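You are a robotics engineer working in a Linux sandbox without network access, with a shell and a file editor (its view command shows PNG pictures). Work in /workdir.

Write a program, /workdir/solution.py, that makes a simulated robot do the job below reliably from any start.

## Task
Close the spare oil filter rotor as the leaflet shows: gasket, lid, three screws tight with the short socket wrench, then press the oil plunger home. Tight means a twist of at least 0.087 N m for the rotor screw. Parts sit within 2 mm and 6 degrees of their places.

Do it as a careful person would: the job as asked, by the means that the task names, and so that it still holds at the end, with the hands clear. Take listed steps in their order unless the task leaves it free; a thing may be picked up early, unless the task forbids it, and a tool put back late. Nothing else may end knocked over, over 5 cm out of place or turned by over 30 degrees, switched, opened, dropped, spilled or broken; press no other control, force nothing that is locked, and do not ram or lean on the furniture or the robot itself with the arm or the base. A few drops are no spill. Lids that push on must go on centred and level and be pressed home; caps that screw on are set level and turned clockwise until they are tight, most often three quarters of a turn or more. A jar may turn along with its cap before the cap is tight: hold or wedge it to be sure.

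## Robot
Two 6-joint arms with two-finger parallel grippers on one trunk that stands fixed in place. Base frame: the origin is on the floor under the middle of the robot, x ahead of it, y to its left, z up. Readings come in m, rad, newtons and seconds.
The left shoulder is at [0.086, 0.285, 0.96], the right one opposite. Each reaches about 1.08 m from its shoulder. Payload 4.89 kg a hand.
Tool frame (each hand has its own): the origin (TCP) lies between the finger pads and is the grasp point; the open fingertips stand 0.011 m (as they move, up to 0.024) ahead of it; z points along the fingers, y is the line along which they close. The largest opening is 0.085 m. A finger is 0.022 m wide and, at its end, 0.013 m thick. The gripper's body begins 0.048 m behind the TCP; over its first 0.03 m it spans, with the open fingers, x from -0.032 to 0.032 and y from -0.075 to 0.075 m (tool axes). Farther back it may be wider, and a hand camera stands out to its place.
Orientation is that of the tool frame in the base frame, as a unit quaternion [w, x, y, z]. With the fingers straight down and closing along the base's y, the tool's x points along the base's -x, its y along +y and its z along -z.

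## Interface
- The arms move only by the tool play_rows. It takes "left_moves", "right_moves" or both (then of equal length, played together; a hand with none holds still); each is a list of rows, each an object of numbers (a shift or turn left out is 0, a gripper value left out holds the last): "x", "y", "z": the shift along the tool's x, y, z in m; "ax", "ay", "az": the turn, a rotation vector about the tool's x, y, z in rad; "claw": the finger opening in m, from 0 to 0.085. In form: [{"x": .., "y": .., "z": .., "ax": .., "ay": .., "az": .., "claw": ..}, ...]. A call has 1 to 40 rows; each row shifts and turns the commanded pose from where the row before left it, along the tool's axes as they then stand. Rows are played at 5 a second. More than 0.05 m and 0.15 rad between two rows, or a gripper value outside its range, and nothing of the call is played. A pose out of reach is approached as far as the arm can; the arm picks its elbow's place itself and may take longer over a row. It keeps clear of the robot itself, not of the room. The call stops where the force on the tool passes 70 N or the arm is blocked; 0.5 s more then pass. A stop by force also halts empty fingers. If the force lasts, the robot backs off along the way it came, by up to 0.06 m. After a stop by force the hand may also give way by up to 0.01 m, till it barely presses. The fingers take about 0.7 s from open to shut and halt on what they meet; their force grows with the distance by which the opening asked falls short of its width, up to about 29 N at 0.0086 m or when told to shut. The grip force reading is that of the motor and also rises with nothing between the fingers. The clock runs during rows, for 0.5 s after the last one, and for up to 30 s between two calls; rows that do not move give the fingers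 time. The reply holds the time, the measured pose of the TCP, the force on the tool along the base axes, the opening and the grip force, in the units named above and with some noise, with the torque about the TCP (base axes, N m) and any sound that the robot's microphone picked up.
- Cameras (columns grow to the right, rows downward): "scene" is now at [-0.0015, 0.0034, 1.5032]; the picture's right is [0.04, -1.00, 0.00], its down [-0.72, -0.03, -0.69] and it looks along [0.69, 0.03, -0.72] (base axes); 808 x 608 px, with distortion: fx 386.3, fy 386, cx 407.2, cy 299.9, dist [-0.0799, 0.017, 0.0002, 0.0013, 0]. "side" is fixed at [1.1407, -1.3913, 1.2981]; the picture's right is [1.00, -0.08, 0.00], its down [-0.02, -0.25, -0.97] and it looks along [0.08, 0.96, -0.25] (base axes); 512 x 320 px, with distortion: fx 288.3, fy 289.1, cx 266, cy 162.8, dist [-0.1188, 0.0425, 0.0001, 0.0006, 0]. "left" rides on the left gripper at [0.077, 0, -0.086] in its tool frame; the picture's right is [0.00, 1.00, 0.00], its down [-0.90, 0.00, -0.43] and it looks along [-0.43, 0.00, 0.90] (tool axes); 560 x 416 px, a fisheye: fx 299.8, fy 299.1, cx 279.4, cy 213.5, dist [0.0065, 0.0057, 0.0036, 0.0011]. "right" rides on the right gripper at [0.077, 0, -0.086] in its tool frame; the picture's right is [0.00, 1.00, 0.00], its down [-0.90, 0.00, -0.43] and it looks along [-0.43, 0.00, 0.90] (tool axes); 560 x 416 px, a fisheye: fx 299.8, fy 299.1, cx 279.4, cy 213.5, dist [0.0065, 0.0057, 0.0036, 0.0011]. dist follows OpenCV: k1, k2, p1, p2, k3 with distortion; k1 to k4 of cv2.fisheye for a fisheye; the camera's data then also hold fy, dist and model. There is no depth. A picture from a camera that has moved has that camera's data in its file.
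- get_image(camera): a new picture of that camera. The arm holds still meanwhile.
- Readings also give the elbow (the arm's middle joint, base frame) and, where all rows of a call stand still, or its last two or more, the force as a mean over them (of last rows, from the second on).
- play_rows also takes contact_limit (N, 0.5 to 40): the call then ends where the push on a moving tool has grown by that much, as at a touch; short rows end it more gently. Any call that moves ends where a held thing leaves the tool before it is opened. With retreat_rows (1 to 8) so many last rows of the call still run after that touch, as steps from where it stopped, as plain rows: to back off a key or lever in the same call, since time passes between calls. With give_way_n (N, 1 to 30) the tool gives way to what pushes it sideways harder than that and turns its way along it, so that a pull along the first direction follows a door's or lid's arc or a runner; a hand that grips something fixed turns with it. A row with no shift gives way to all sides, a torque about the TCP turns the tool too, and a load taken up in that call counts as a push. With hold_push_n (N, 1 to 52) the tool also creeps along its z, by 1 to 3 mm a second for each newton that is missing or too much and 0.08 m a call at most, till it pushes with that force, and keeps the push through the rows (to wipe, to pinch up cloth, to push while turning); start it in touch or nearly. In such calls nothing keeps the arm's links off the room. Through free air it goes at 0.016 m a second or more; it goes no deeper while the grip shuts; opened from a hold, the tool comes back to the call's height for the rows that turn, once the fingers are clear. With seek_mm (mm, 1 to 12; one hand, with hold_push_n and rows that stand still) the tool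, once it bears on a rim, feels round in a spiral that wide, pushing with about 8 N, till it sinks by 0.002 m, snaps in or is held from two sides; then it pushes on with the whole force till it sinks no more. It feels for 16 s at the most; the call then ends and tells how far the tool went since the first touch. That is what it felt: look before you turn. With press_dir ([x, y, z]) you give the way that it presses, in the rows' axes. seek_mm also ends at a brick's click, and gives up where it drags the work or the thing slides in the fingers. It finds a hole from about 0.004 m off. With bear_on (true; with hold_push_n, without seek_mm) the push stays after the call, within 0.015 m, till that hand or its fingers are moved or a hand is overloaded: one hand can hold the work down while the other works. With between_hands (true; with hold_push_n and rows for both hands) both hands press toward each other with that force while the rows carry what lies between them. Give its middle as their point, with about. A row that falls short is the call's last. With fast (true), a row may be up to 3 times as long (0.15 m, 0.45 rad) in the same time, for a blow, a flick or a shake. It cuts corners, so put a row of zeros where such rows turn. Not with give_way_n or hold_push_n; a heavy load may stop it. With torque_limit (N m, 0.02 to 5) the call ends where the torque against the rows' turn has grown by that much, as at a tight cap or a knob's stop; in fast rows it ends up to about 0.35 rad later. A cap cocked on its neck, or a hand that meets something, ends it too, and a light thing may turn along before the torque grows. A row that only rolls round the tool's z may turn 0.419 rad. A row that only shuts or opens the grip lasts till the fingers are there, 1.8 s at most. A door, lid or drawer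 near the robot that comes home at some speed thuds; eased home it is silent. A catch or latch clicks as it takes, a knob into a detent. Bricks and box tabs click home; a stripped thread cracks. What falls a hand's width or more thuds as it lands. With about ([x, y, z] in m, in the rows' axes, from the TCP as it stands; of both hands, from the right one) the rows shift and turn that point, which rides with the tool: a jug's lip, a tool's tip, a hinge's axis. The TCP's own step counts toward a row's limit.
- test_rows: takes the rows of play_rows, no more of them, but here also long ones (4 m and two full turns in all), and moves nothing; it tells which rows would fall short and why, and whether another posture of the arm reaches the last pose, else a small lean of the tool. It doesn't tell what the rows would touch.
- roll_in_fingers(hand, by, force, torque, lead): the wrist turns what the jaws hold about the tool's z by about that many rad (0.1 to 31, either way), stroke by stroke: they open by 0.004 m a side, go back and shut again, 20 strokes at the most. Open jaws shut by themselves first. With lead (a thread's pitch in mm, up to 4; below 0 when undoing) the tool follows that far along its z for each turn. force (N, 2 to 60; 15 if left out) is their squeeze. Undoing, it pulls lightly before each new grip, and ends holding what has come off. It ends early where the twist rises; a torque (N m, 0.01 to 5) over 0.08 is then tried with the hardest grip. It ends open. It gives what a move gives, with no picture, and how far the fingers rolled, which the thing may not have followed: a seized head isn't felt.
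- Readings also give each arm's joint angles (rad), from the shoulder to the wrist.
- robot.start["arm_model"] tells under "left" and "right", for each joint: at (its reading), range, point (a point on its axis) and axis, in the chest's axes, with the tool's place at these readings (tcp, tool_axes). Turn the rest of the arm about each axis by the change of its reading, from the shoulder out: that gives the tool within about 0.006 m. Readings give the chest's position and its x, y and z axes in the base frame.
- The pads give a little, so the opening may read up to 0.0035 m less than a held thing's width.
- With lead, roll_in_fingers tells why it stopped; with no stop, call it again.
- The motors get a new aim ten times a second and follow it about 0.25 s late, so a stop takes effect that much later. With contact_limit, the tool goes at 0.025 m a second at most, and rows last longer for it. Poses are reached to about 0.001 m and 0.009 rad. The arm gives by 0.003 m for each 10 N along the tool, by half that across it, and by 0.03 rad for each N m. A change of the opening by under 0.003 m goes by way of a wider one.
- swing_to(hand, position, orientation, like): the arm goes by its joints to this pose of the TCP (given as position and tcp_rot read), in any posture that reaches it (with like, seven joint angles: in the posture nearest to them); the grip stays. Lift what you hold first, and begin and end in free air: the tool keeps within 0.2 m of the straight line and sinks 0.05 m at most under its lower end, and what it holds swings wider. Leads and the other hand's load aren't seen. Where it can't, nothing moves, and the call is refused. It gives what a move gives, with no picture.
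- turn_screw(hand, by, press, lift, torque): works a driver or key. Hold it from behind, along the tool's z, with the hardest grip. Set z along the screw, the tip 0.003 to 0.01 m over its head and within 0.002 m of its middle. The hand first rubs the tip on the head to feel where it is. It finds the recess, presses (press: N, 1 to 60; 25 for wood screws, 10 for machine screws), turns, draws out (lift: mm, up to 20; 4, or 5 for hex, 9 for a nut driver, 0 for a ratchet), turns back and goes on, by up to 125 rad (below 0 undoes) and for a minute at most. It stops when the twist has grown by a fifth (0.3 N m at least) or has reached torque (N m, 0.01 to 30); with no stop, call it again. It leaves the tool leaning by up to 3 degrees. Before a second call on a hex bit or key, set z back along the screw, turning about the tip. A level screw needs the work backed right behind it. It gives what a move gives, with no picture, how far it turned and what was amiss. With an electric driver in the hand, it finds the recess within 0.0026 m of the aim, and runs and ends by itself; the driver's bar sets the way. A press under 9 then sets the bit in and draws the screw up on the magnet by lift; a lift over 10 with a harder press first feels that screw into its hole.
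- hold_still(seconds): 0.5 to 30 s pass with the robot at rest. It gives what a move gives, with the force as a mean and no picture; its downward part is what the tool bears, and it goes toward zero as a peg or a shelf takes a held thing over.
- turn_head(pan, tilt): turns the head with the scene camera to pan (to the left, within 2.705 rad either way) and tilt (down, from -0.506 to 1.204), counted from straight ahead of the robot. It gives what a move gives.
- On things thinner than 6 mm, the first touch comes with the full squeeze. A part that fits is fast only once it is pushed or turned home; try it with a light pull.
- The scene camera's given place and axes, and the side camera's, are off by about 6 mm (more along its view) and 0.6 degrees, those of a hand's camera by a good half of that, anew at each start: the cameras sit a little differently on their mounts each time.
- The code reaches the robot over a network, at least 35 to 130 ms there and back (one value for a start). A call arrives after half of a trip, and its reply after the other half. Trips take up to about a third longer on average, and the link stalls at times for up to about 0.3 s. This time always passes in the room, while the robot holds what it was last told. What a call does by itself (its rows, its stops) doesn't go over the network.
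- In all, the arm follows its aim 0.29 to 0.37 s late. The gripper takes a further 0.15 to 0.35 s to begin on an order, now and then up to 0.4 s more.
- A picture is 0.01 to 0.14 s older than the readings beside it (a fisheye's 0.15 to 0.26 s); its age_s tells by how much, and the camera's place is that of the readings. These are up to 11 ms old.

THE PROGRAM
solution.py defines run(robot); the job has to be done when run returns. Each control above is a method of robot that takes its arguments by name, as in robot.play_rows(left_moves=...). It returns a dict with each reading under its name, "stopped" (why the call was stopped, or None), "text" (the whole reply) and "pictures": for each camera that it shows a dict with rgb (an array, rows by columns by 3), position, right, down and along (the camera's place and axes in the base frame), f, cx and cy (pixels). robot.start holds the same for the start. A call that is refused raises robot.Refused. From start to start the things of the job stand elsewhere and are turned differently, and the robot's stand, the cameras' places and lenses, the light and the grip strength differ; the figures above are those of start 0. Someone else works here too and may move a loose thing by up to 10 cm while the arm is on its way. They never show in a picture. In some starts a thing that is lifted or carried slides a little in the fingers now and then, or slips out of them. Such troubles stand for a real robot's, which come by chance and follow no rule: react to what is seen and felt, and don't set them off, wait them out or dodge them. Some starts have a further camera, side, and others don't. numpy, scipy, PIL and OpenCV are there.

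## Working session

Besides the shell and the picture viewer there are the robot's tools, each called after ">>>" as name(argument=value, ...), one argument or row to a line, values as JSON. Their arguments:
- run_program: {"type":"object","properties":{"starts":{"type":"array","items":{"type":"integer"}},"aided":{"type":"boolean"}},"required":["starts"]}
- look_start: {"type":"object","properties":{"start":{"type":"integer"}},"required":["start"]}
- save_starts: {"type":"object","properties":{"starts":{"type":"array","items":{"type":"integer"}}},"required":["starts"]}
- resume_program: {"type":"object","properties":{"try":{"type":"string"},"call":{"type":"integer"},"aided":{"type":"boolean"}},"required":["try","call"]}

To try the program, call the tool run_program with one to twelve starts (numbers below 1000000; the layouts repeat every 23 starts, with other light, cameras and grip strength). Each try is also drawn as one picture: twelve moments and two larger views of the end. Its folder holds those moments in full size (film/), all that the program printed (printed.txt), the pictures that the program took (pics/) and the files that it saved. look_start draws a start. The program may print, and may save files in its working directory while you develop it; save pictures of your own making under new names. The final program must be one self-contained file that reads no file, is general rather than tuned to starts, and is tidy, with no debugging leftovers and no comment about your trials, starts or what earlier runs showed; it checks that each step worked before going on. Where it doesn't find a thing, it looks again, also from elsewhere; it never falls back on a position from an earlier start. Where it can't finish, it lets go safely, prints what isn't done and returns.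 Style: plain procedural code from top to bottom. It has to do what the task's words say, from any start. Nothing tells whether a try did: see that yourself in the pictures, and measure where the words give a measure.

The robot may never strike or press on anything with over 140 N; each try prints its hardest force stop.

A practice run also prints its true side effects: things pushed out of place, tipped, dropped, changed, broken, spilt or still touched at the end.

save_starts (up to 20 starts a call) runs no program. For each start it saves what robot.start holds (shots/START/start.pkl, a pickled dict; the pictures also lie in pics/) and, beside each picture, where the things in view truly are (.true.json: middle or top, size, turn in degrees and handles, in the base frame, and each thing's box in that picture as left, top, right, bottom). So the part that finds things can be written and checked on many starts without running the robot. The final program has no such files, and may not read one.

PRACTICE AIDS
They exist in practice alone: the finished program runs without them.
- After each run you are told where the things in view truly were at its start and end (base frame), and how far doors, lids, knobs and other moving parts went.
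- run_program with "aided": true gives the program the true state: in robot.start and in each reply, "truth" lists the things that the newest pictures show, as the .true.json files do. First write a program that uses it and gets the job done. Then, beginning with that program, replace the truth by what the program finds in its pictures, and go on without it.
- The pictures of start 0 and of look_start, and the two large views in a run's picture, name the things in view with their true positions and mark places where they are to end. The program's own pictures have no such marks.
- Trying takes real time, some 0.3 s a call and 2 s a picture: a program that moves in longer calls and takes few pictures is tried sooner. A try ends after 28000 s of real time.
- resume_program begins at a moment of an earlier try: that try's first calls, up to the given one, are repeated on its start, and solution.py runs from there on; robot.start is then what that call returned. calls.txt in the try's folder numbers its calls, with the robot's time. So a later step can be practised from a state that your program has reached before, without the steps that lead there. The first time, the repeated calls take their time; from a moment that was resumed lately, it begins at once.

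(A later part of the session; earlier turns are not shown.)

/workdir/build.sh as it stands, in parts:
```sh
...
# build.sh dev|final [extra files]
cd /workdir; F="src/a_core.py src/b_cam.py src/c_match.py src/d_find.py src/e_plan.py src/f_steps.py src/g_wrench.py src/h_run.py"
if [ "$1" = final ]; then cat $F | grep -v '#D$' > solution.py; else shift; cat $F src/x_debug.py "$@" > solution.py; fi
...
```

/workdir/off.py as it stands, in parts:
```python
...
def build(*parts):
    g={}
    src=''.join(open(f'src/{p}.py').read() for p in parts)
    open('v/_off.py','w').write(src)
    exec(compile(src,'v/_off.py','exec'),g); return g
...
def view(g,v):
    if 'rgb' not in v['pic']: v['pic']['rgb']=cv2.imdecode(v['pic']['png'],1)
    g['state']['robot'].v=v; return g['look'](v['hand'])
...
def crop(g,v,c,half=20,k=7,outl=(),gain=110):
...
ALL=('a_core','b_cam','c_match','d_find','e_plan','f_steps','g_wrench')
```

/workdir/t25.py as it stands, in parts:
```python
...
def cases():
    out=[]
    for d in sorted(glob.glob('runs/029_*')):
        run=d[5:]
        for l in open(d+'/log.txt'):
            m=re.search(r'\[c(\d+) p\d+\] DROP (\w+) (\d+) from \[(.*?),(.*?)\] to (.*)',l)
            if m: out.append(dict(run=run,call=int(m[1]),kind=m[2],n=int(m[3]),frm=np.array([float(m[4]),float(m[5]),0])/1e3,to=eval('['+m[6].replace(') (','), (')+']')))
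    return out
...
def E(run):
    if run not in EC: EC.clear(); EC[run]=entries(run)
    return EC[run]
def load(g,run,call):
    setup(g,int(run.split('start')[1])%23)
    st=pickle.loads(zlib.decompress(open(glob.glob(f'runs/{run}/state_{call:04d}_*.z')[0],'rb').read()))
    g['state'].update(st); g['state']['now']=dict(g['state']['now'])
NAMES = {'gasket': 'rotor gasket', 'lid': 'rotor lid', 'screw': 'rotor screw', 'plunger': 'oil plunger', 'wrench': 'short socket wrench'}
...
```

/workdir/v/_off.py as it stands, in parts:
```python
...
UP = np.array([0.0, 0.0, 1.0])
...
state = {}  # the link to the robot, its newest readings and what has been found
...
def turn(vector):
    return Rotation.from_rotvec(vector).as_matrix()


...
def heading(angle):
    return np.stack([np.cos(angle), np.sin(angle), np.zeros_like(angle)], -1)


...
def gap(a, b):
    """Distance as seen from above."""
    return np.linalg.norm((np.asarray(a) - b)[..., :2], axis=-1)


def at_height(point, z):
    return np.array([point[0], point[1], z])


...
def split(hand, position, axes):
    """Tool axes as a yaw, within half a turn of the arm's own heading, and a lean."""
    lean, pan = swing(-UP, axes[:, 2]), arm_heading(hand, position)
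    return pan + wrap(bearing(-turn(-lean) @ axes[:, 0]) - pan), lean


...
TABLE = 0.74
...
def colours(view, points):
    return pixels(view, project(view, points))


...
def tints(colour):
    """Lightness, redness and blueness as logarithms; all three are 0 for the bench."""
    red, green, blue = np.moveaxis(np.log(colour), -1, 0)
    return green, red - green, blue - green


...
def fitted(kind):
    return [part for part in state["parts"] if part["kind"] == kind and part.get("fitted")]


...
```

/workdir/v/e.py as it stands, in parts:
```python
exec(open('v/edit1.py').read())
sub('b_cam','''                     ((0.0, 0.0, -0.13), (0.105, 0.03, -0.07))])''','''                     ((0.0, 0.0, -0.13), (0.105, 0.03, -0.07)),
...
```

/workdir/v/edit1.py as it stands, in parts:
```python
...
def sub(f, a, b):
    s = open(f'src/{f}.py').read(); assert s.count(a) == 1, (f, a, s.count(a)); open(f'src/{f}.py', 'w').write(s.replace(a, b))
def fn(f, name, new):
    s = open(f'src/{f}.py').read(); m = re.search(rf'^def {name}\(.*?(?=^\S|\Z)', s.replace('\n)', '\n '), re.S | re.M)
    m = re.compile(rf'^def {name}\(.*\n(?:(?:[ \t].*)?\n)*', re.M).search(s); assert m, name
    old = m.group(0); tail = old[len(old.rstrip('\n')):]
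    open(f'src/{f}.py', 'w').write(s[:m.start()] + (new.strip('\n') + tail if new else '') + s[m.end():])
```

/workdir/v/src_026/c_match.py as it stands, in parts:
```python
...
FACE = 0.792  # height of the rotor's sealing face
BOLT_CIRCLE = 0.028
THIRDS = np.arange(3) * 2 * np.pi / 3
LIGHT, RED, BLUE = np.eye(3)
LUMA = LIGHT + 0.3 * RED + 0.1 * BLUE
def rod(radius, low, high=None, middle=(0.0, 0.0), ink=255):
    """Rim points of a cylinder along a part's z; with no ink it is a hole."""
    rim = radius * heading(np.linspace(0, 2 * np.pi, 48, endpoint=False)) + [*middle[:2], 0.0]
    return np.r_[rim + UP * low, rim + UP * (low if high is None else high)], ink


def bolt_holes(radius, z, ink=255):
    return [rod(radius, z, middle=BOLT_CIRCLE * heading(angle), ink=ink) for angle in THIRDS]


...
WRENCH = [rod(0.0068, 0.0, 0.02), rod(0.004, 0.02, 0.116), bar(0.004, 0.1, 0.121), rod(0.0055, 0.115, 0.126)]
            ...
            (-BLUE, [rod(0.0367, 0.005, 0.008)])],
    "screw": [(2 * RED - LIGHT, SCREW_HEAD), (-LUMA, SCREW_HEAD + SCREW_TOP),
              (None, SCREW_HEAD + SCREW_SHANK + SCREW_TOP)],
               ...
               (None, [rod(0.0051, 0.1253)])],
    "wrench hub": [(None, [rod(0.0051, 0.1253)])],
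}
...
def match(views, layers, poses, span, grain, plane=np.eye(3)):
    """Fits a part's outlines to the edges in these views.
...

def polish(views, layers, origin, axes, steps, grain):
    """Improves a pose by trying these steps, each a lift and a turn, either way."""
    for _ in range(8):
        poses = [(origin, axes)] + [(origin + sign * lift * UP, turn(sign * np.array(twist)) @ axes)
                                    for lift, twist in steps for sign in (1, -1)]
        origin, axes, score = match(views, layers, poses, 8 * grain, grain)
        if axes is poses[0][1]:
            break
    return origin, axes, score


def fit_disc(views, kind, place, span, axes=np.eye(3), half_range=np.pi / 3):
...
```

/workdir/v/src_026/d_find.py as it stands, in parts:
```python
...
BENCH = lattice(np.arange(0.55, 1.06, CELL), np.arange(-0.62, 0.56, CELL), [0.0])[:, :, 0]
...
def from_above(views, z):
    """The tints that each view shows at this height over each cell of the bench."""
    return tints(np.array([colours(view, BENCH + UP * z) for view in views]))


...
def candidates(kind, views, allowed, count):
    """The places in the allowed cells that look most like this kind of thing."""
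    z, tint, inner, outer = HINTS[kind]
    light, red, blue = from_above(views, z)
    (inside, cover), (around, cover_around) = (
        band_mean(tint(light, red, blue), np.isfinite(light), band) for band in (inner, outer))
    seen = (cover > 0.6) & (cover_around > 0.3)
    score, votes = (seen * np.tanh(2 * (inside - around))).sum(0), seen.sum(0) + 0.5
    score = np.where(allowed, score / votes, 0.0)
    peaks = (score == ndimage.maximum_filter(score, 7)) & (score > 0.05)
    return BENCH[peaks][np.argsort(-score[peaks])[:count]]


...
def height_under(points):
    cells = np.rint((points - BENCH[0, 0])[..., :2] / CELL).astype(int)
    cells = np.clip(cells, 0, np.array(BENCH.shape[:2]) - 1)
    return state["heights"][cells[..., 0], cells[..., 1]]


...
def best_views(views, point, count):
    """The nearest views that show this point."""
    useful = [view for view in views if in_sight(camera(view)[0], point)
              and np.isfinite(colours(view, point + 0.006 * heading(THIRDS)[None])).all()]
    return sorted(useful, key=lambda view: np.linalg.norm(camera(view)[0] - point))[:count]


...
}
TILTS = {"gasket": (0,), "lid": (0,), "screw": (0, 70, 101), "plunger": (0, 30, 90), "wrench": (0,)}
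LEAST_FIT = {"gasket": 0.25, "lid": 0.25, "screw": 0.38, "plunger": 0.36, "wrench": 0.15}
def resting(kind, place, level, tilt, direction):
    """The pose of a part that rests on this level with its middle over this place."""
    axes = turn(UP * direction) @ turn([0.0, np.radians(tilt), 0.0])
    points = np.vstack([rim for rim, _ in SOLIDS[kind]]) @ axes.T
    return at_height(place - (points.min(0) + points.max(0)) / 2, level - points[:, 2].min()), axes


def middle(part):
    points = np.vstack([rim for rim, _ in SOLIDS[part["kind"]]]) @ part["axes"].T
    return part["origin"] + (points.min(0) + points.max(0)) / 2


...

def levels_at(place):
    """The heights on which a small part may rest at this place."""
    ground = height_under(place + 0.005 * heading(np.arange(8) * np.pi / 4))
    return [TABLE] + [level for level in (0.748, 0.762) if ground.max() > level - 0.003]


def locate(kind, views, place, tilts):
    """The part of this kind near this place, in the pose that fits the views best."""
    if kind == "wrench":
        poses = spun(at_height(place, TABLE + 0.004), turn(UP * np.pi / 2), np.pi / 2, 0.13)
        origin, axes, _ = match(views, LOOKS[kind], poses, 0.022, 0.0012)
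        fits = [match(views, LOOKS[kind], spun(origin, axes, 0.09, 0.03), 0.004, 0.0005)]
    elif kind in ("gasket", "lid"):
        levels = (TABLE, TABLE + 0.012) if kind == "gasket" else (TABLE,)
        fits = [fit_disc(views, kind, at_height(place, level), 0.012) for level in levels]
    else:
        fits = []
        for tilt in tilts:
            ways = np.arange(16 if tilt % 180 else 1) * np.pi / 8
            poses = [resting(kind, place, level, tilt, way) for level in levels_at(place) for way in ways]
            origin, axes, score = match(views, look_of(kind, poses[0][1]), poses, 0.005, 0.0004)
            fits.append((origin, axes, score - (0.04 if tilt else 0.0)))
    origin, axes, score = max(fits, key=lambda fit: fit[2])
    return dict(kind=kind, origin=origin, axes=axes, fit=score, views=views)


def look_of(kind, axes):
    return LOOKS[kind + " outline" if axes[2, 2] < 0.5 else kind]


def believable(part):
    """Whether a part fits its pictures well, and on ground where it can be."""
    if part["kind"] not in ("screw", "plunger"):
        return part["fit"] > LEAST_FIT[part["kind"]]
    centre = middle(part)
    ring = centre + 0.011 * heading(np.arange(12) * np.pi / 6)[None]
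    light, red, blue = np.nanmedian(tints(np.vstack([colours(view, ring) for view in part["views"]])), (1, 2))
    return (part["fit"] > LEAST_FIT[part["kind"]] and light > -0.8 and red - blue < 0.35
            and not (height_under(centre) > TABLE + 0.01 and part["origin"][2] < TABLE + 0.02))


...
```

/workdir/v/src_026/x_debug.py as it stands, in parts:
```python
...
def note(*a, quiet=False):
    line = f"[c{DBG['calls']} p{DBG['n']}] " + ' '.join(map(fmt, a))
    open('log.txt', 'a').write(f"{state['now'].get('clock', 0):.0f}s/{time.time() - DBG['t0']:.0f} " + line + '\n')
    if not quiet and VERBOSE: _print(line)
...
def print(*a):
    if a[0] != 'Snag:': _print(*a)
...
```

```bash
cd /workdir; cp -r src v/src_029; cat v/edit1.py; python3 - <<'E'
exec(open('v/edit1.py').read())
fn('src/c_match.py','polish','''def polish(views, layers, origin, axes, steps, grain):
    """Improves a pose by trying these steps, each a lift and a turn, either way."""
    pivot = layers[0][1][0][0].mean(0)
    for _ in range(12):
        tried = [(sign * lift * UP, turn(sign * twist) @ axes) for lift, twist in steps for sign in (1, -1)]
        poses = [(origin, axes)] + [(origin + lift + (axes - turned) @ pivot, turned) for lift, turned in tried]
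        origin, axes, score = match(views, layers, poses, 8 * grain, grain)
        if axes is poses[0][1]:
            break
    return origin, axes, score
''')
sub('src/d_find.py','''    return tints(np.array([colours(view, BENCH + UP * z) for view in views]))''','''    return tints(np.array([colours(view, BENCH + np.multiply.outer(z, UP)) for view in views]))''')
sub('src/d_find.py','''    light, red, blue = from_above(views, z)
    (inside''','''    on_rotor = (state["heights"] > FACE) & (kind in SMALL)
    light, red, blue = from_above(views, z + (LID_TOP - TABLE) * on_rotor)
    (inside''')
sub('src/c_match.py','''BOLT_CIRCLE = 0.028''','''LID_TOP = FACE + 0.0045  # height of the fitted lid's flange
BOLT_CIRCLE = 0.028''')
sub('src/c_match.py','''LIGHT, RED, BLUE =''','''DISCS, SMALL = ("gasket", "lid"), ("screw", "plunger")
LIGHT, RED, BLUE =''')
sub('src/c_match.py','''    "screw": [(2''','''    "lid outline": [(None, bolt_holes(0.00275, 0.005)), (None, [rod(0.0367, 0.005, 0.007)]),
                    (-BLUE, [rod(0.0367, 0.005, 0.008)])],
    "screw": [(2''')
sub('src/c_match.py','''    "wrench hub"''','''    "wrench outline": [(None, WRENCH), (LUMA, WRENCH)],
    "wrench hub"''')
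sub('src/d_find.py','''TILTS = {"gasket": (0,), "lid": (0,), "screw": (0, 70, 101), "plunger": (0, 30, 90), "wrench": (0,)}''','''TILTS = {"gasket": (0,), "lid": (0, 180), "screw": (0, 71, 100, 180), "plunger": (0, 30, 90, 180),
         "wrench": (0, 90)}
# How to look for each kind: the spins of an upright one, and the span and grain of the shifts.
SEARCHES = {"gasket": (np.arange(30) * 0.07, 0.012, 0.0006), "lid": (np.arange(30) * 0.07, 0.012, 0.0006),
            "screw": ((0.0,), 0.005, 0.0004), "plunger": ((0.0,), 0.005, 0.0004),
            "wrench": (np.arange(24) * np.pi / 24, 0.08, 0.0016)}''')
sub('src/d_find.py','''turn([0.0, np.radians(tilt), 0.0])''','''turn([np.radians(tilt), 0.0, 0.0])''')
fn('src/d_find.py','levels_at','''def levels_at(kind, place):
    """The heights on which a part may rest at this place."""
    if kind == "wrench":
        return TABLE, BLOCK_TOP
    if gap(place, state["rotor"][0]) < 0.037:
        return {"gasket": (FACE,), "lid": (FACE - 0.002,)}.get(kind, (LID_TOP,))
    if kind in DISCS:
        return TABLE, TABLE + 0.012
    ground = height_under(place + 0.005 * heading(np.arange(8) * np.pi / 4))
    return [TABLE] + [level for level in (0.748, 0.762) if ground.max() > level - 0.003]
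''')
sub('src/c_match.py','''BOLT_CIRCLE = 0.028''','''BLOCK_TOP = 0.78  # height of the wrench's block
BOLT_CIRCLE = 0.028''')
fn('src/d_find.py','locate','''def locate(kind, views, place, tilts):
    """The part of this kind near this place, in the pose that fits the views best."""
    spins, span, grain = SEARCHES[kind]
    fits = []
    for tilt in tilts:
        ways = np.linspace(0, 2 * np.pi, max(16, 2 * len(spins)), endpoint=False) if tilt % 180 else spins
        for level in levels_at(kind, place):
            poses = [resting(kind, place, level, tilt, way) for way in ways]
            origin, axes, fit = match(views, look_of(kind, poses[0][1]), poses, span, grain)
            fits.append((origin, axes, fit - 0.04 * (tilt > 0)))
    origin, axes, fit = max(fits, key=lambda each: each[2])
    if kind not in SMALL and fit > 0.5 * LEAST_FIT[kind]:
        level = leaning = origin, axes, fit
        for size in (1.0, 0.3):
            spin = [(0.0, 0.03 * size * UP)]
            lean = [(0.003 * size, 0.0 * UP)] + [(0.0, 0.07 * size * way) for way in np.eye(3)[:2]]
            level = polish(views, look_of(kind, axes), *level[:2], spin, 0.0005)
            leaning = polish(views, look_of(kind, axes), *leaning[:2], spin + lean, 0.0005)
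        note("lean?", round(level[2], 3), round(leaning[2], 3), np.degrees(np.arccos(leaning[1][2, 2])), quiet=True)  #D
        origin, axes, fit = leaning if leaning[2] > 1.04 * level[2] else level
    return dict(kind=kind, origin=origin, axes=axes, fit=fit, views=views)
''')
fn('src/d_find.py','believable','''def believable(part):
    """Whether a part fits its pictures well, and on ground where it can be."""
    centre = middle(part)
    if part["kind"] not in SMALL or gap(centre, state["rotor"][0]) < 0.037:
        return part["fit"] > LEAST_FIT[part["kind"]]
    ring = centre + 0.011 * heading(np.arange(12) * np.pi / 6)[None]
    light, red, blue = np.nanmedian(tints(np.vstack([colours(view, ring) for view in part["views"]])), (1, 2))
    return (part["fit"] > LEAST_FIT[part["kind"]] and light > -0.8 and red - blue < 0.35
            and not (height_under(centre) > TABLE + 0.01 and part["origin"][2] < TABLE + 0.02))
''')
fn('src/d_find.py','find','''def likely_parts(kind, views, tilts, near=None):
    """What may be parts of a kind that are not known yet, the clearest first."""
    rotor = state["rotor"][0]
    allowed = gap(BENCH, rotor) > 0.042
    if kind in SMALL:
        allowed &= state["heights"] < TABLE + 0.01
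        allowed |= (gap(BENCH, rotor) < 0.036) & bool(fitted("lid"))
    if near is not None:
        allowed &= gap(BENCH, near) < 0.14
    for part in state["parts"]:
        if not (part["kind"] in DISCS and part.get("fitted")):
            allowed &= gap(BENCH, middle(part)) > (0.039 if part["kind"] in DISCS else 0.009)
    places = [near] if kind == "wrench" else list(candidates(kind, views, allowed, 30 if kind in SMALL else 3))
    if kind in DISCS and kind in state["last seen"]:
        places += list(rotor + 0.016 * heading(np.arange(4) * np.pi / 2))
    parts = []
    for place in places:
        close = best_views(views, at_height(place, max(height_under(place), 0.755)), 4)
        if len(close) >= 2:
            parts.append(locate(kind, close, place, tilts))
            note("candidate", kind, parts[-1]["origin"], parts[-1]["axes"][2, 2], parts[-1]["fit"], believable(parts[-1]), quiet=True)  #D
    distinct = []
    for part in sorted(parts, key=lambda part: -part["fit"] - believable(part)):
        others = distinct + [other for other in state["parts"] if other["kind"] not in DISCS]
        if all(gap(middle(part), middle(other)) > 0.008 for other in others):
            distinct.append(part)
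    return distinct


def find(kind, views, count, tilts=(0,), near=None):
    return [part for part in likely_parts(kind, views, tilts, near)[:count] if believable(part)]
''')
E
cat > t26.py <<'E'
from t25 import *
g=build(*ALL); LOG=[]; g['note']=lambda *a,**k:LOG.append(a); S=g['state']
np.set_printoptions(precision=1,suppress=True,linewidth=200)
import multiprocessing as mp
def one(c):
    load(g,c['run'],c['call']); kind=c['kind']; e=E(c['run']); LOG.clear()
    views=[view(g,e[c['n']+i]) for i in range(3)]
    T=[]
    for i in range(3):
        for t in e[c['n']+i]['truth']:
            if t['name']==NAMES[kind] and all(np.linalg.norm(np.array(t['centre'])-u['centre'])>.003 for u in T): T.append(t)
    t0=time.time(); near=S['rotor'][0]+c['frm']; P=g['likely_parts'](kind,views,g['TILTS'][kind],near)
    s=f"{c['run'][-2:]} {c['n']:2d} {kind[:3]} {time.time()-t0:.0f}s"
    for p in P[:4 if kind=='screw' else 2]:
        m=g['middle'](p); t=min(T,key=lambda t:np.linalg.norm(m-t['centre'])) if T else None
        d=(np.array(t['centre'])-m)*1e3 if t else np.ones(3)*99; tl=np.degrees(np.arccos(np.clip(p['axes'][2,2],-1,1)))
        s+=f" | {'B' if g['believable'](p) else '-'}{p['fit']:.2f} t{tl:.0f}"+(f"/{t['tilt']} {d}" if np.linalg.norm(d[:2])<8 else f" FALSE{((m-S['rotor'][0])[:2]*1e3).round().astype(int)}")
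        if np.linalg.norm(d[:2])>=8: break
    if c['to']:
        xy=np.array(eval(c['to'][0][0]))/1e3
        if not any(np.linalg.norm((g['middle'](p)-S['rotor'][0])[:2]-xy)<.008 for p in P[:4]): s+=f" MISS {c['to'][0]} d={np.linalg.norm(xy-c['frm'][:2])*1e3:.0f}"
    if kind not in('screw','plunger'): s+=' '+str([(l[1],l[2]) for l in LOG if l[0]=='lean?'][:1])
    return s
if __name__=='__main__':
    C=[c for c in cases() if c['kind'] in sys.argv[1].split(',')]
    with mp.Pool(int(os.cpu_count())) as p: print('\n'.join(p.map(one,C,1)))
E
nproc; export OMP_NUM_THREADS=1 OPENBLAS_NUM_THREADS=1; time python3 t26.py gasket,lid,wrench
```

```text
import re
def sub(f, a, b):
    s = open(f'src/{f}.py').read(); assert s.count(a) == 1, (f, a, s.count(a)); open(f'src/{f}.py', 'w').write(s.replace(a, b))
def fn(f, name, new):
    s = open(f'src/{f}.py').read(); m = re.search(rf'^def {name}\(.*?(?=^\S|\Z)', s.replace('\n)', '\n '), re.S | re.M)
    m = re.compile(rf'^def {name}\(.*\n(?:(?:[ \t].*)?\n)*', re.M).search(s); assert m, name
    old = m.group(0); tail = old[len(old.rstrip('\n')):]
    open(f'src/{f}.py', 'w').write(s[:m.start()] + (new.strip('\n') + tail if new else '') + s[m.end():])
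2Traceback (most recent call last):
  File "<stdin>", line 2, in <module>
  File "<string>", line 5, in fn
FileNotFoundError: [Errno 2] No such file or directory: 'src/src/c_match.py.py'
multiprocessing.pool.RemoteTraceback: 
"""
Traceback (most recent call last):
  File "/workdir/t26.py", line 12, in one
    t0=time.time(); near=S['rotor'][0]+c['frm']; P=g['likely_parts'](kind,views,g['TILTS'][kind],near)
                                                   ~^^^^^^^^^^^^^^^^
KeyError: 'likely_parts'
"""

The above exception was the direct cause of the following exception:

Traceback (most recent call last):
  File "/workdir/t26.py", line 26, in <module>
    with mp.Pool(int(os.cpu_count())) as p: print('\n'.join(p.map(one,C,1)))
                                                            ~~~~~^^^^^^^^^
KeyError: 'likely_parts'

real	0m1.624s
user	0m1.439s
sys	0m0.504s
```

```bash
cd /workdir; cat > v/e30.py <<'E'
exec(open('v/edit1.py').read())
fn('c_match','polish','''def polish(views, layers, origin, axes, steps, grain):
    """Improves a pose by trying these steps, each a lift and a turn, either way."""
    pivot = layers[0][1][0][0].mean(0)
    for _ in range(12):
        tried = [(sign * lift * UP, turn(sign * twist) @ axes) for lift, twist in steps for sign in (1, -1)]
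        poses = [(origin, axes)] + [(origin + lift + (axes - turned) @ pivot, turned) for lift, turned in tried]
        origin, axes, score = match(views, layers, poses, 8 * grain, grain)
        if axes is poses[0][1]:
            break
    return origin, axes, score
''')
sub('d_find','''BENCH + UP * z) for view in views]))''','''BENCH + np.multiply.outer(z, UP)) for view in views]))''')
sub('d_find','''    light, red, blue = from_above(views, z)
    (inside''','''    on_rotor = (state["heights"] > FACE) & (kind in SMALL)
    light, red, blue = from_above(views, z + (LID_TOP - TABLE) * on_rotor)
    (inside''')
sub('c_match','''BOLT_CIRCLE = 0.028''','''LID_TOP = FACE + 0.0045  # height of the fitted lid's flange
BLOCK_TOP = 0.78  # height of the wrench's block
BOLT_CIRCLE = 0.028''')
sub('c_match','''LIGHT, RED, BLUE =''','''DISCS, SMALL = ("gasket", "lid"), ("screw", "plunger")
LIGHT, RED, BLUE =''')
sub('c_match','''    "screw": [(2''','''    "lid outline": [(None, bolt_holes(0.00275, 0.005)), (None, [rod(0.0367, 0.005, 0.007)]),
                    (-BLUE, [rod(0.0367, 0.005, 0.008)])],
    "screw": [(2''')
sub('c_match','''    "wrench hub"''','''    "wrench outline": [(None, WRENCH), (LUMA, WRENCH)],
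    "wrench hub"''')
sub('d_find','''TILTS = {"gasket": (0,), "lid": (0,), "screw": (0, 70, 101), "plunger": (0, 30, 90), "wrench": (0,)}''','''TILTS = {"gasket": (0,), "lid": (0, 180), "screw": (0, 71, 100, 180), "plunger": (0, 30, 90, 180),
         "wrench": (0, 90)}
# How to look for each kind: the spins of an upright one, and the span and grain of the shifts.
SEARCHES = {"gasket": (np.arange(30) * 0.07, 0.012, 0.0006), "lid": (np.arange(30) * 0.07, 0.012, 0.0006),
            "screw": ((0.0,), 0.005, 0.0004), "plunger": ((0.0,), 0.005, 0.0004),
            "wrench": (np.arange(24) * np.pi / 24, 0.08, 0.0016)}''')
sub('d_find','''turn([0.0, np.radians(tilt), 0.0])''','''turn([np.radians(tilt), 0.0, 0.0])''')
fn('d_find','levels_at','''def levels_at(kind, place):
    """The heights on which a part may rest at this place."""
    if kind == "wrench":
        return TABLE, BLOCK_TOP
    if gap(place, state["rotor"][0]) < 0.037:
        return {"gasket": (FACE,), "lid": (FACE - 0.002,)}.get(kind, (LID_TOP,))
    if kind in DISCS:
        return TABLE, TABLE + 0.012
    ground = height_under(place + 0.005 * heading(np.arange(8) * np.pi / 4))
    return [TABLE] + [level for level in (0.748, 0.762) if ground.max() > level - 0.003]
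''')
fn('d_find','locate','''def locate(kind, views, place, tilts):
    """The part of this kind near this place, in the pose that fits the views best."""
    spins, span, grain = SEARCHES[kind]
    fits = []
    for tilt in tilts:
        ways = np.linspace(0, 2 * np.pi, max(16, 2 * len(spins)), endpoint=False) if tilt % 180 else spins
        for level in levels_at(kind, place):
            poses = [resting(kind, place, level, tilt, way) for way in ways]
            origin, axes, fit = match(views, look_of(kind, poses[0][1]), poses, span, grain)
            fits.append((origin, axes, fit - 0.04 * (tilt > 0)))
    origin, axes, fit = max(fits, key=lambda each: each[2])
    if kind not in SMALL and fit > 0.5 * LEAST_FIT[kind]:
        level = leaning = origin, axes, fit
        for size in (1.0, 0.3):
            spin = [(0.0, 0.03 * size * UP)]
            lean = [(0.003 * size, 0.0 * UP)] + [(0.0, 0.07 * size * way) for way in np.eye(3)[:2]]
            level = polish(views, look_of(kind, axes), *level[:2], spin, 0.0005)
            leaning = polish(views, look_of(kind, axes), *leaning[:2], spin + lean, 0.0005)
        note("lean?", round(level[2], 3), round(leaning[2], 3), np.degrees(np.arccos(leaning[1][2, 2])), quiet=True)  #D
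        origin, axes, fit = leaning if leaning[2] > 1.04 * level[2] else level
    return dict(kind=kind, origin=origin, axes=axes, fit=fit, views=views)
''')
fn('d_find','believable','''def believable(part):
    """Whether a part fits its pictures well, and on ground where it can be."""
    centre = middle(part)
    if part["kind"] not in SMALL or gap(centre, state["rotor"][0]) < 0.037:
        return part["fit"] > LEAST_FIT[part["kind"]]
    ring = centre + 0.011 * heading(np.arange(12) * np.pi / 6)[None]
    light, red, blue = np.nanmedian(tints(np.vstack([colours(view, ring) for view in part["views"]])), (1, 2))
    return (part["fit"] > LEAST_FIT[part["kind"]] and light > -0.8 and red - blue < 0.35
            and not (height_under(centre) > TABLE + 0.01 and part["origin"][2] < TABLE + 0.02))
''')
fn('d_find','find','''def likely_parts(kind, views, tilts, near=None):
    """What may be parts of a kind that are not known yet, the clearest first."""
    rotor = state["rotor"][0]
    allowed = gap(BENCH, rotor) > 0.042
    if kind in SMALL:
        allowed &= state["heights"] < TABLE + 0.01
        allowed |= (gap(BENCH, rotor) < 0.036) & bool(fitted("lid"))
    if near is not None:
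        allowed &= gap(BENCH, near) < 0.14
    for part in state["parts"]:
        if not (part["kind"] in DISCS and part.get("fitted")):
            allowed &= gap(BENCH, middle(part)) > (0.039 if part["kind"] in DISCS else 0.009)
    places = [near] if kind == "wrench" else list(candidates(kind, views, allowed, 30 if kind in SMALL else 3))
    if kind in DISCS and kind in state["last seen"]:
        places += list(rotor + 0.016 * heading(np.arange(4) * np.pi / 2))
    parts = []
    for place in places:
        close = best_views(views, at_height(place, max(height_under(place), 0.755)), 4)
        if len(close) >= 2:
            parts.append(locate(kind, close, place, tilts))
            note("candidate", kind, parts[-1]["origin"], parts[-1]["axes"][2, 2], parts[-1]["fit"], believable(parts[-1]), quiet=True)  #D
    distinct = []
    for part in sorted(parts, key=lambda part: -part["fit"] - believable(part)):
        others = distinct + [other for other in state["parts"] if other["kind"] not in DISCS]
        if all(gap(middle(part), middle(other)) > 0.008 for other in others):
            distinct.append(part)
    return distinct


def find(kind, views, count, tilts=(0,), near=None):
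    return [part for part in likely_parts(kind, views, tilts, near)[:count] if believable(part)]
''')
E
python3 v/e30.py; export OMP_NUM_THREADS=1 OPENBLAS_NUM_THREADS=1; time python3 t26.py gasket,lid,wrench
```

```text
23 44 wre 2s | B0.36 t0/0 [0.7 1.1 0. ] [(0.361, 0.364)]
24 44 wre 2s | B0.35 t90 FALSE[  45 -146] MISS ('[-9.0,-156.0]', 0.751, 86) d=87 [(0.347, 0.358)]
25 52 wre 2s | B0.26 t90 FALSE[  30 -108] MISS ('[19.0,-98.0]', 0.772, 73) d=62 [(0.233, 0.26)]
26 22 gas 3s | B0.42 t12/10 [ 0.1 -1.4  0.2] | -0.11 t0 FALSE[13 25] [(0.371, 0.416)]
26 58 lid 3s | B0.60 t0/180 [  0.7  -1.1 -11.8] | -0.17 t0 FALSE[ -8 -14] [(0.599, 0.616)]
26 75 wre 1s | B0.29 t0/0 [ 0.3 -1.5  0. ] [(0.286, 0.292)]
27 44 wre 2s | B0.25 t90 FALSE[  54 -113] MISS ('[19.0,-152.0]', 0.756, 81) d=129 [(0.246, 0.255)]
28 22 gas 4s | B0.50 t11/10 [-0.5 -0.9  1.5] | -0.11 t0 FALSE[20 60] [(0.464, 0.502)]
28 30 gas 3s | B0.57 t11/170 [-1.4 -1.   2.4] | -0.12 t0 FALSE[-22  40] [(0.517, 0.572)]
28 34 lid 8s | B0.79 t0/0 [-1.2  0.4  0.2] | B0.50 t10 FALSE[-66  90] [(0.424, 0.502)]
28 86 wre 1s | B0.38 t0/0 [-0.5  0.1  0. ] [(0.378, 0.389)]
29 22 gas 3s | B0.54 t10/10 [-0.1  0.5  1.5] | -0.14 t0 FALSE[-34  19] [(0.471, 0.538)]
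29 62 lid 3s | B0.29 t4 FALSE[0 1] MISS ('[26.0,100.0]', 0.753, 4) d=7 [(0.158, 0.158)]
29 82 wre 2s | B0.34 t0/0 [0.5 1.  0. ] [(0.344, 0.351)]
30 45 wre 1s | B0.33 t90 FALSE[  90 -124] MISS ('[62.0,-183.0]', 0.843, 0) d=10 [(0.327, 0.327)]
31 22 gas 3s | B0.52 t13/12 [ 0.1 -0.2  0.4] | -0.11 t0 FALSE[-25  24] [(0.434, 0.521)]
31 35 lid 5s | B0.77 t0/0 [1.  0.8 0.2] | B0.63 t12 FALSE[-88 103] [(0.767, 0.77)]
31 39 lid 5s | B0.63 t9 FALSE[-88 103] [(0.546, 0.625)]
31 67 wre 3s | B0.29 t90 FALSE[  90 -160] MISS ('[-63.0,-81.0]', 0.747, 91) d=86 [(0.286, 0.295)]
32 44 wre 2s | B0.35 t0/0 [-0.9 -0.8  0. ] [(0.348, 0.354)]
33 22 gas 3s | B0.57 t12/168 [ 0.9 -0.8  1.3] | -0.11 t0 FALSE[-38  56] [(0.482, 0.573)]
33 26 lid 6s | B0.37 t9 FALSE[-18 108] MISS ('[18.0,93.0]', 0.754, 8) d=28 [(0.348, 0.366)]
33 94 wre 2s | B0.42 t5/0 [-1.9  0.1  1.9] [(0.393, 0.417)]
34 22 gas 4s | B0.55 t14/12 [ 1.1  0.  -1.7] | -0.12 t0 FALSE[-17  37] [(0.44, 0.553)]
34 58 lid 7s | -0.20 t17 FALSE[-19  44] MISS ('[9.0,103.0]', 0.755, 11) d=27 [(0.15, 0.202)]
34 82 wre 1s | B0.32 t90 FALSE[  91 -138] MISS ('[51.0,-159.0]', 0.803, 0) d=3 [(0.32, 0.32)]
real	0m44.920s
user	1m22.265s
sys	0m1.029s
```

```bash
cd /workdir; for d in runs/026_* runs/028_*; do echo "$(basename $d) W: $(grep -h 'inspect wrench' $d/log.txt | awk '{printf "%s ", $6}' | cut -c1-70) L: $(grep -h 'touch lid' $d/log.txt | tail -1| awk '{print $7}') S: $(grep -h 'touch screw' $d/log.txt | awk '{split($7,a,","); printf "%s ", a[3]}' | tr -d ']' | cut -c1-40) P: $(grep -h 'plunger down' $d/log.txt | awk '{print $6}') w: $(grep -h 'touch wrench' $d/log.txt | tail -1| awk '{split($7,a,","); print a[3]}')"; done
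```

```text
026_start10 W: [-2.69,0.01,1.25] [-0.02,-0.4,-2.32] [2.52,-0.02,8.28] [0.0,-0.76,-2.5 L: [0.72,1.23,0.1] S: 5.0 4.21 -0.1 4.7 -0.3 5.59 0.8167  P:  w: 
026_start11 W: [-1.35,-0.01,1.23] [0.01,-0.13,-0.95] [-0.1,0.01,7.59] [0.0,-0.15,-1.7 L: [0.24,-0.48,1.5] S: 1.79 4.8 0.2 2.4  P: [-0.2,0.03,-0.4] w: 25.85]
026_start12 W: [0.11,-0.0,1.08] [-0.01,0.13,-1.82]  L: [0.6125,0.3818,0.7005] S: -0.1 2.4 0.1  P: [0.45,1.19,-0.58] w: 26.05]
026_start13 W: [-2.09,0.01,1.46] [0.01,-0.58,-2.03] [-11.87,0.1,-1.43] [-0.01,0.18,-2 L: [1.05,0.3,0.21] S: 0.1 -0.1 4.7 -0.0  P:  w: 26.21]
026_start14 W:  L: [-0.9,0.06,1.0] S: 1.6 0.7 5.72 5.73 5.62 5.72 5.72 5.72 8. P:  w: 
026_start16 W:  L: [0.6,0.53,0.0] S: 0.3 4.2 4.2 4.3 4.1 4.3 4.4 -3.16 0.4  P:  w: 
026_start4 W: [0.36,-0.0,1.51] [0.0,0.98,-1.5] [-10.02,0.07,0.86] [-0.01,0.42,-1.35] L: [-0.06,0.71,0.21] S: 0.0 -0.2 -0.9  P: [0.7,0.09,-0.98] w: 25.04]
026_start5 W:  L: [0.01,-0.65,0.31] S: 7.21 -0.81 11.5  P:  w: 
026_start6 W: [-0.99,-0.0,0.87] [-0.01,-0.52,-1.47] [9.15,-0.03,13.51] [-0.01,-0.06, L: [0.53,-0.31,0.2] S: -0.1 5.2 1.1  P: [-0.36,1.09,-2.51] w: 26.41]
026_start7 W: [-2.08,0.0,0.57] [-0.0,-0.67,-1.95] [4.63,0.02,10.09] [-0.01,-0.56,-1. L: [-0.51,0.64,1.71] S: 3.7 -0.2 0.6 0.1  P:  w: 26.36]
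026_start8 W:  L: [0.0,-1.06,0.49] S: -0.2  P:  w: 
026_start9 W:  L: [0.22,0.98,0.4] S:  P:  w: 
028_start46 W: [0.45,0.0,1.55]  L: [0.57,-0.64,0.5] S: 0.8 4.7 0.2 4.08  P: [-0.71,-0.26,-0.61] w: -1.08]
028_start47 W:  L: [0.5,0.03,0.4] S: 1.5 1.6 2.1  P:  w: 
028_start49 W: [0.01,-0.0,1.69]  L: [0.95,-0.28,0.51] S: 0.4 -0.2 0.47  P: [-0.56,-0.53,2.1] w: -1.74]
028_start53 W: [-1.99,0.05,12.91] [-0.24,0.0,-0.95]  L: [0.92,0.23,0.5] S: 0.3 0.4 0.2  P: [-0.11,0.71,-0.4] w: -0.88]
028_start55 W: [-1.32,-0.01,10.58]  L: [-0.32,0.87,0.1] S: -0.1 4.42 4.48 -0.28 0.2  P: [-0.54,0.61,-0.47] w: -0.29]
028_start56 W:  L: [0.97,-0.51,0.51] S: 1.1733 -0.51  P:  w: 
028_start58 W:  L: [0.19,-0.17,0.3] S: 4.9 0.2 0.1  P:  w: 
028_start59 W: [-1.61,0.0,1.57] [-0.82,0.0,0.06]  L: [0.64,0.32,1.61] S: -0.2 -0.1 3.9  P: [-0.38,0.18,1.74] w: -0.64]
028_start61 W:  L: [0.47,-1.2,0.2] S: 1.6 -0.2  P:  w: 
028_start62 W:  L: [-0.09,0.12,0.4] S: -0.1 2.9 5.3 5.4 5.3 5.2 5.2 5.3 15.8 16 P:  w: 
028_start64 W: [1.78,-0.0,1.85]  L: [-0.02,0.77,0.4] S: -0.1 1.7 4.73 3.64  P: [0.74,0.29,-0.4] w: -0.53]
028_start68 W:  L: [-0.04,-0.01,1.21] S: 5.8 0.9 2.1  P:  w: 
```

```bash
cd /workdir; cat > t27.py <<'E'
from t25 import *
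g=build(*ALL); LOG=[]; g['note']=lambda *a,**k:LOG.append(a); S=g['state']; globals().update({k:v for k,v in g.items() if k[0]!='_' and k not in('E',)})
np.set_printoptions(precision=1,suppress=True,linewidth=200)
ims=[]
for c in cases():
    if c['kind']!='wrench' or not c['to']: continue
    xy,z,tilt=c['to'][0]
    if tilt==0 and z<0.81 and c['run'][-2:] not in ('34','26'): continue
    load(g,c['run'],c['call']); e=E(c['run']); p=S['rotor'][0]+[*np.array(eval(xy))/1e3,0]; p[2]=z
    V=[view(g,e[i]) for i in range(c['n'],len(e))]
    for name,views in (('near',V[:3]),('best',best_views(V,p+0.01*UP,4))):
      for tl in (0,90):
        SEARCHES['wrench']=(np.arange(24)*np.pi/24,0.03,0.0016)
        P=locate('wrench',views,p,(tl,)); print(c['run'][-2:],tilt,name,tl,round(P['fit'],2),(p-middle(P))*1e3,np.degrees(np.arccos(P['axes'][2,2])).round())
        if name=='best' and (tl>0)==(tilt>0): ims.append(np.hstack([crop(g,v,p,120,1,[(look_of('wrench',P['axes']),P['origin'],P['axes'],(255,0,0))]) for v in views[:3]]))
ims+=[ims[0]*0]*(len(ims)%2)
cv2.imwrite('v/out.png',np.vstack([np.hstack(ims[i:i+2]) for i in range(0,len(ims),2)])[...,::-1])
E
python3 t27.py
```

```text
24 86 near 0 0.17 [ 22.7 -29.9 -67.1] 20.0
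24 86 near 90 0.55 [17.1  8.5  0.1] 87.0
24 86 best 0 0.15 [ 23.4 -29.  -62.7] 17.0
24 86 best 90 0.56 [17.2  7.6 -1.1] 87.0
25 73 near 0 0.07 [  9.6 -24.8 -31. ] 0.0
25 73 near 90 0.26 [-10.5   9.9  13.1] 90.0
25 73 best 0 0.07 [ 24.  -14.9 -31. ] 0.0
25 73 best 90 0.17 [17.  -7.7 19.1] 89.0
26 0 near 0 0.29 [-0.  -1.4  0. ] 0.0
26 0 near 90 0.06 [ 2.5 12.7 16.2] 90.0
26 0 best 0 0.25 [-0.3 -1.4  0. ] 0.0
26 0 best 90 0.07 [11.5 11.5 56.2] 90.0
27 81 near 0 0.07 [-29.5 -20.3 -87. ] 0.0
27 81 near 90 0.32 [18.3 11.3  9.2] 90.0
27 81 best 0 0.07 [-28.8 -18.3 -87. ] 0.0
27 81 best 90 0.42 [20.4  9.3 -0.8] 83.0
30 0 near 0 0.27 [-1.3 -0.6  0. ] 0.0
30 0 near 90 0.28 [-28.3 -23.8  96.2] 90.0
30 0 best 0 0.27 [-1.4 -0.7  0. ] 0.0
30 0 best 90 0.3 [-28.2 -24.1  96.2] 90.0
31 91 near 0 0.07 [-17.6  -6.4 -96. ] 0.0
31 91 near 90 0.48 [ 4.2 13.3  0.2] 90.0
31 91 best 0 0.07 [-16.   -1.6 -56. ] 0.0
31 91 best 90 0.55 [ 4.  13.3  0.2] 90.0
34 0 near 0 0.32 [ 0.7 -0.4  0. ] 0.0
34 0 near 90 0.32 [-41.4 -19.7  39.2] 106.0
34 0 best 0 0.31 [ 0.9 -0.4  0. ] 0.0
34 0 best 90 0.07 [-22.4 -22.6  16.2] 90.0
```

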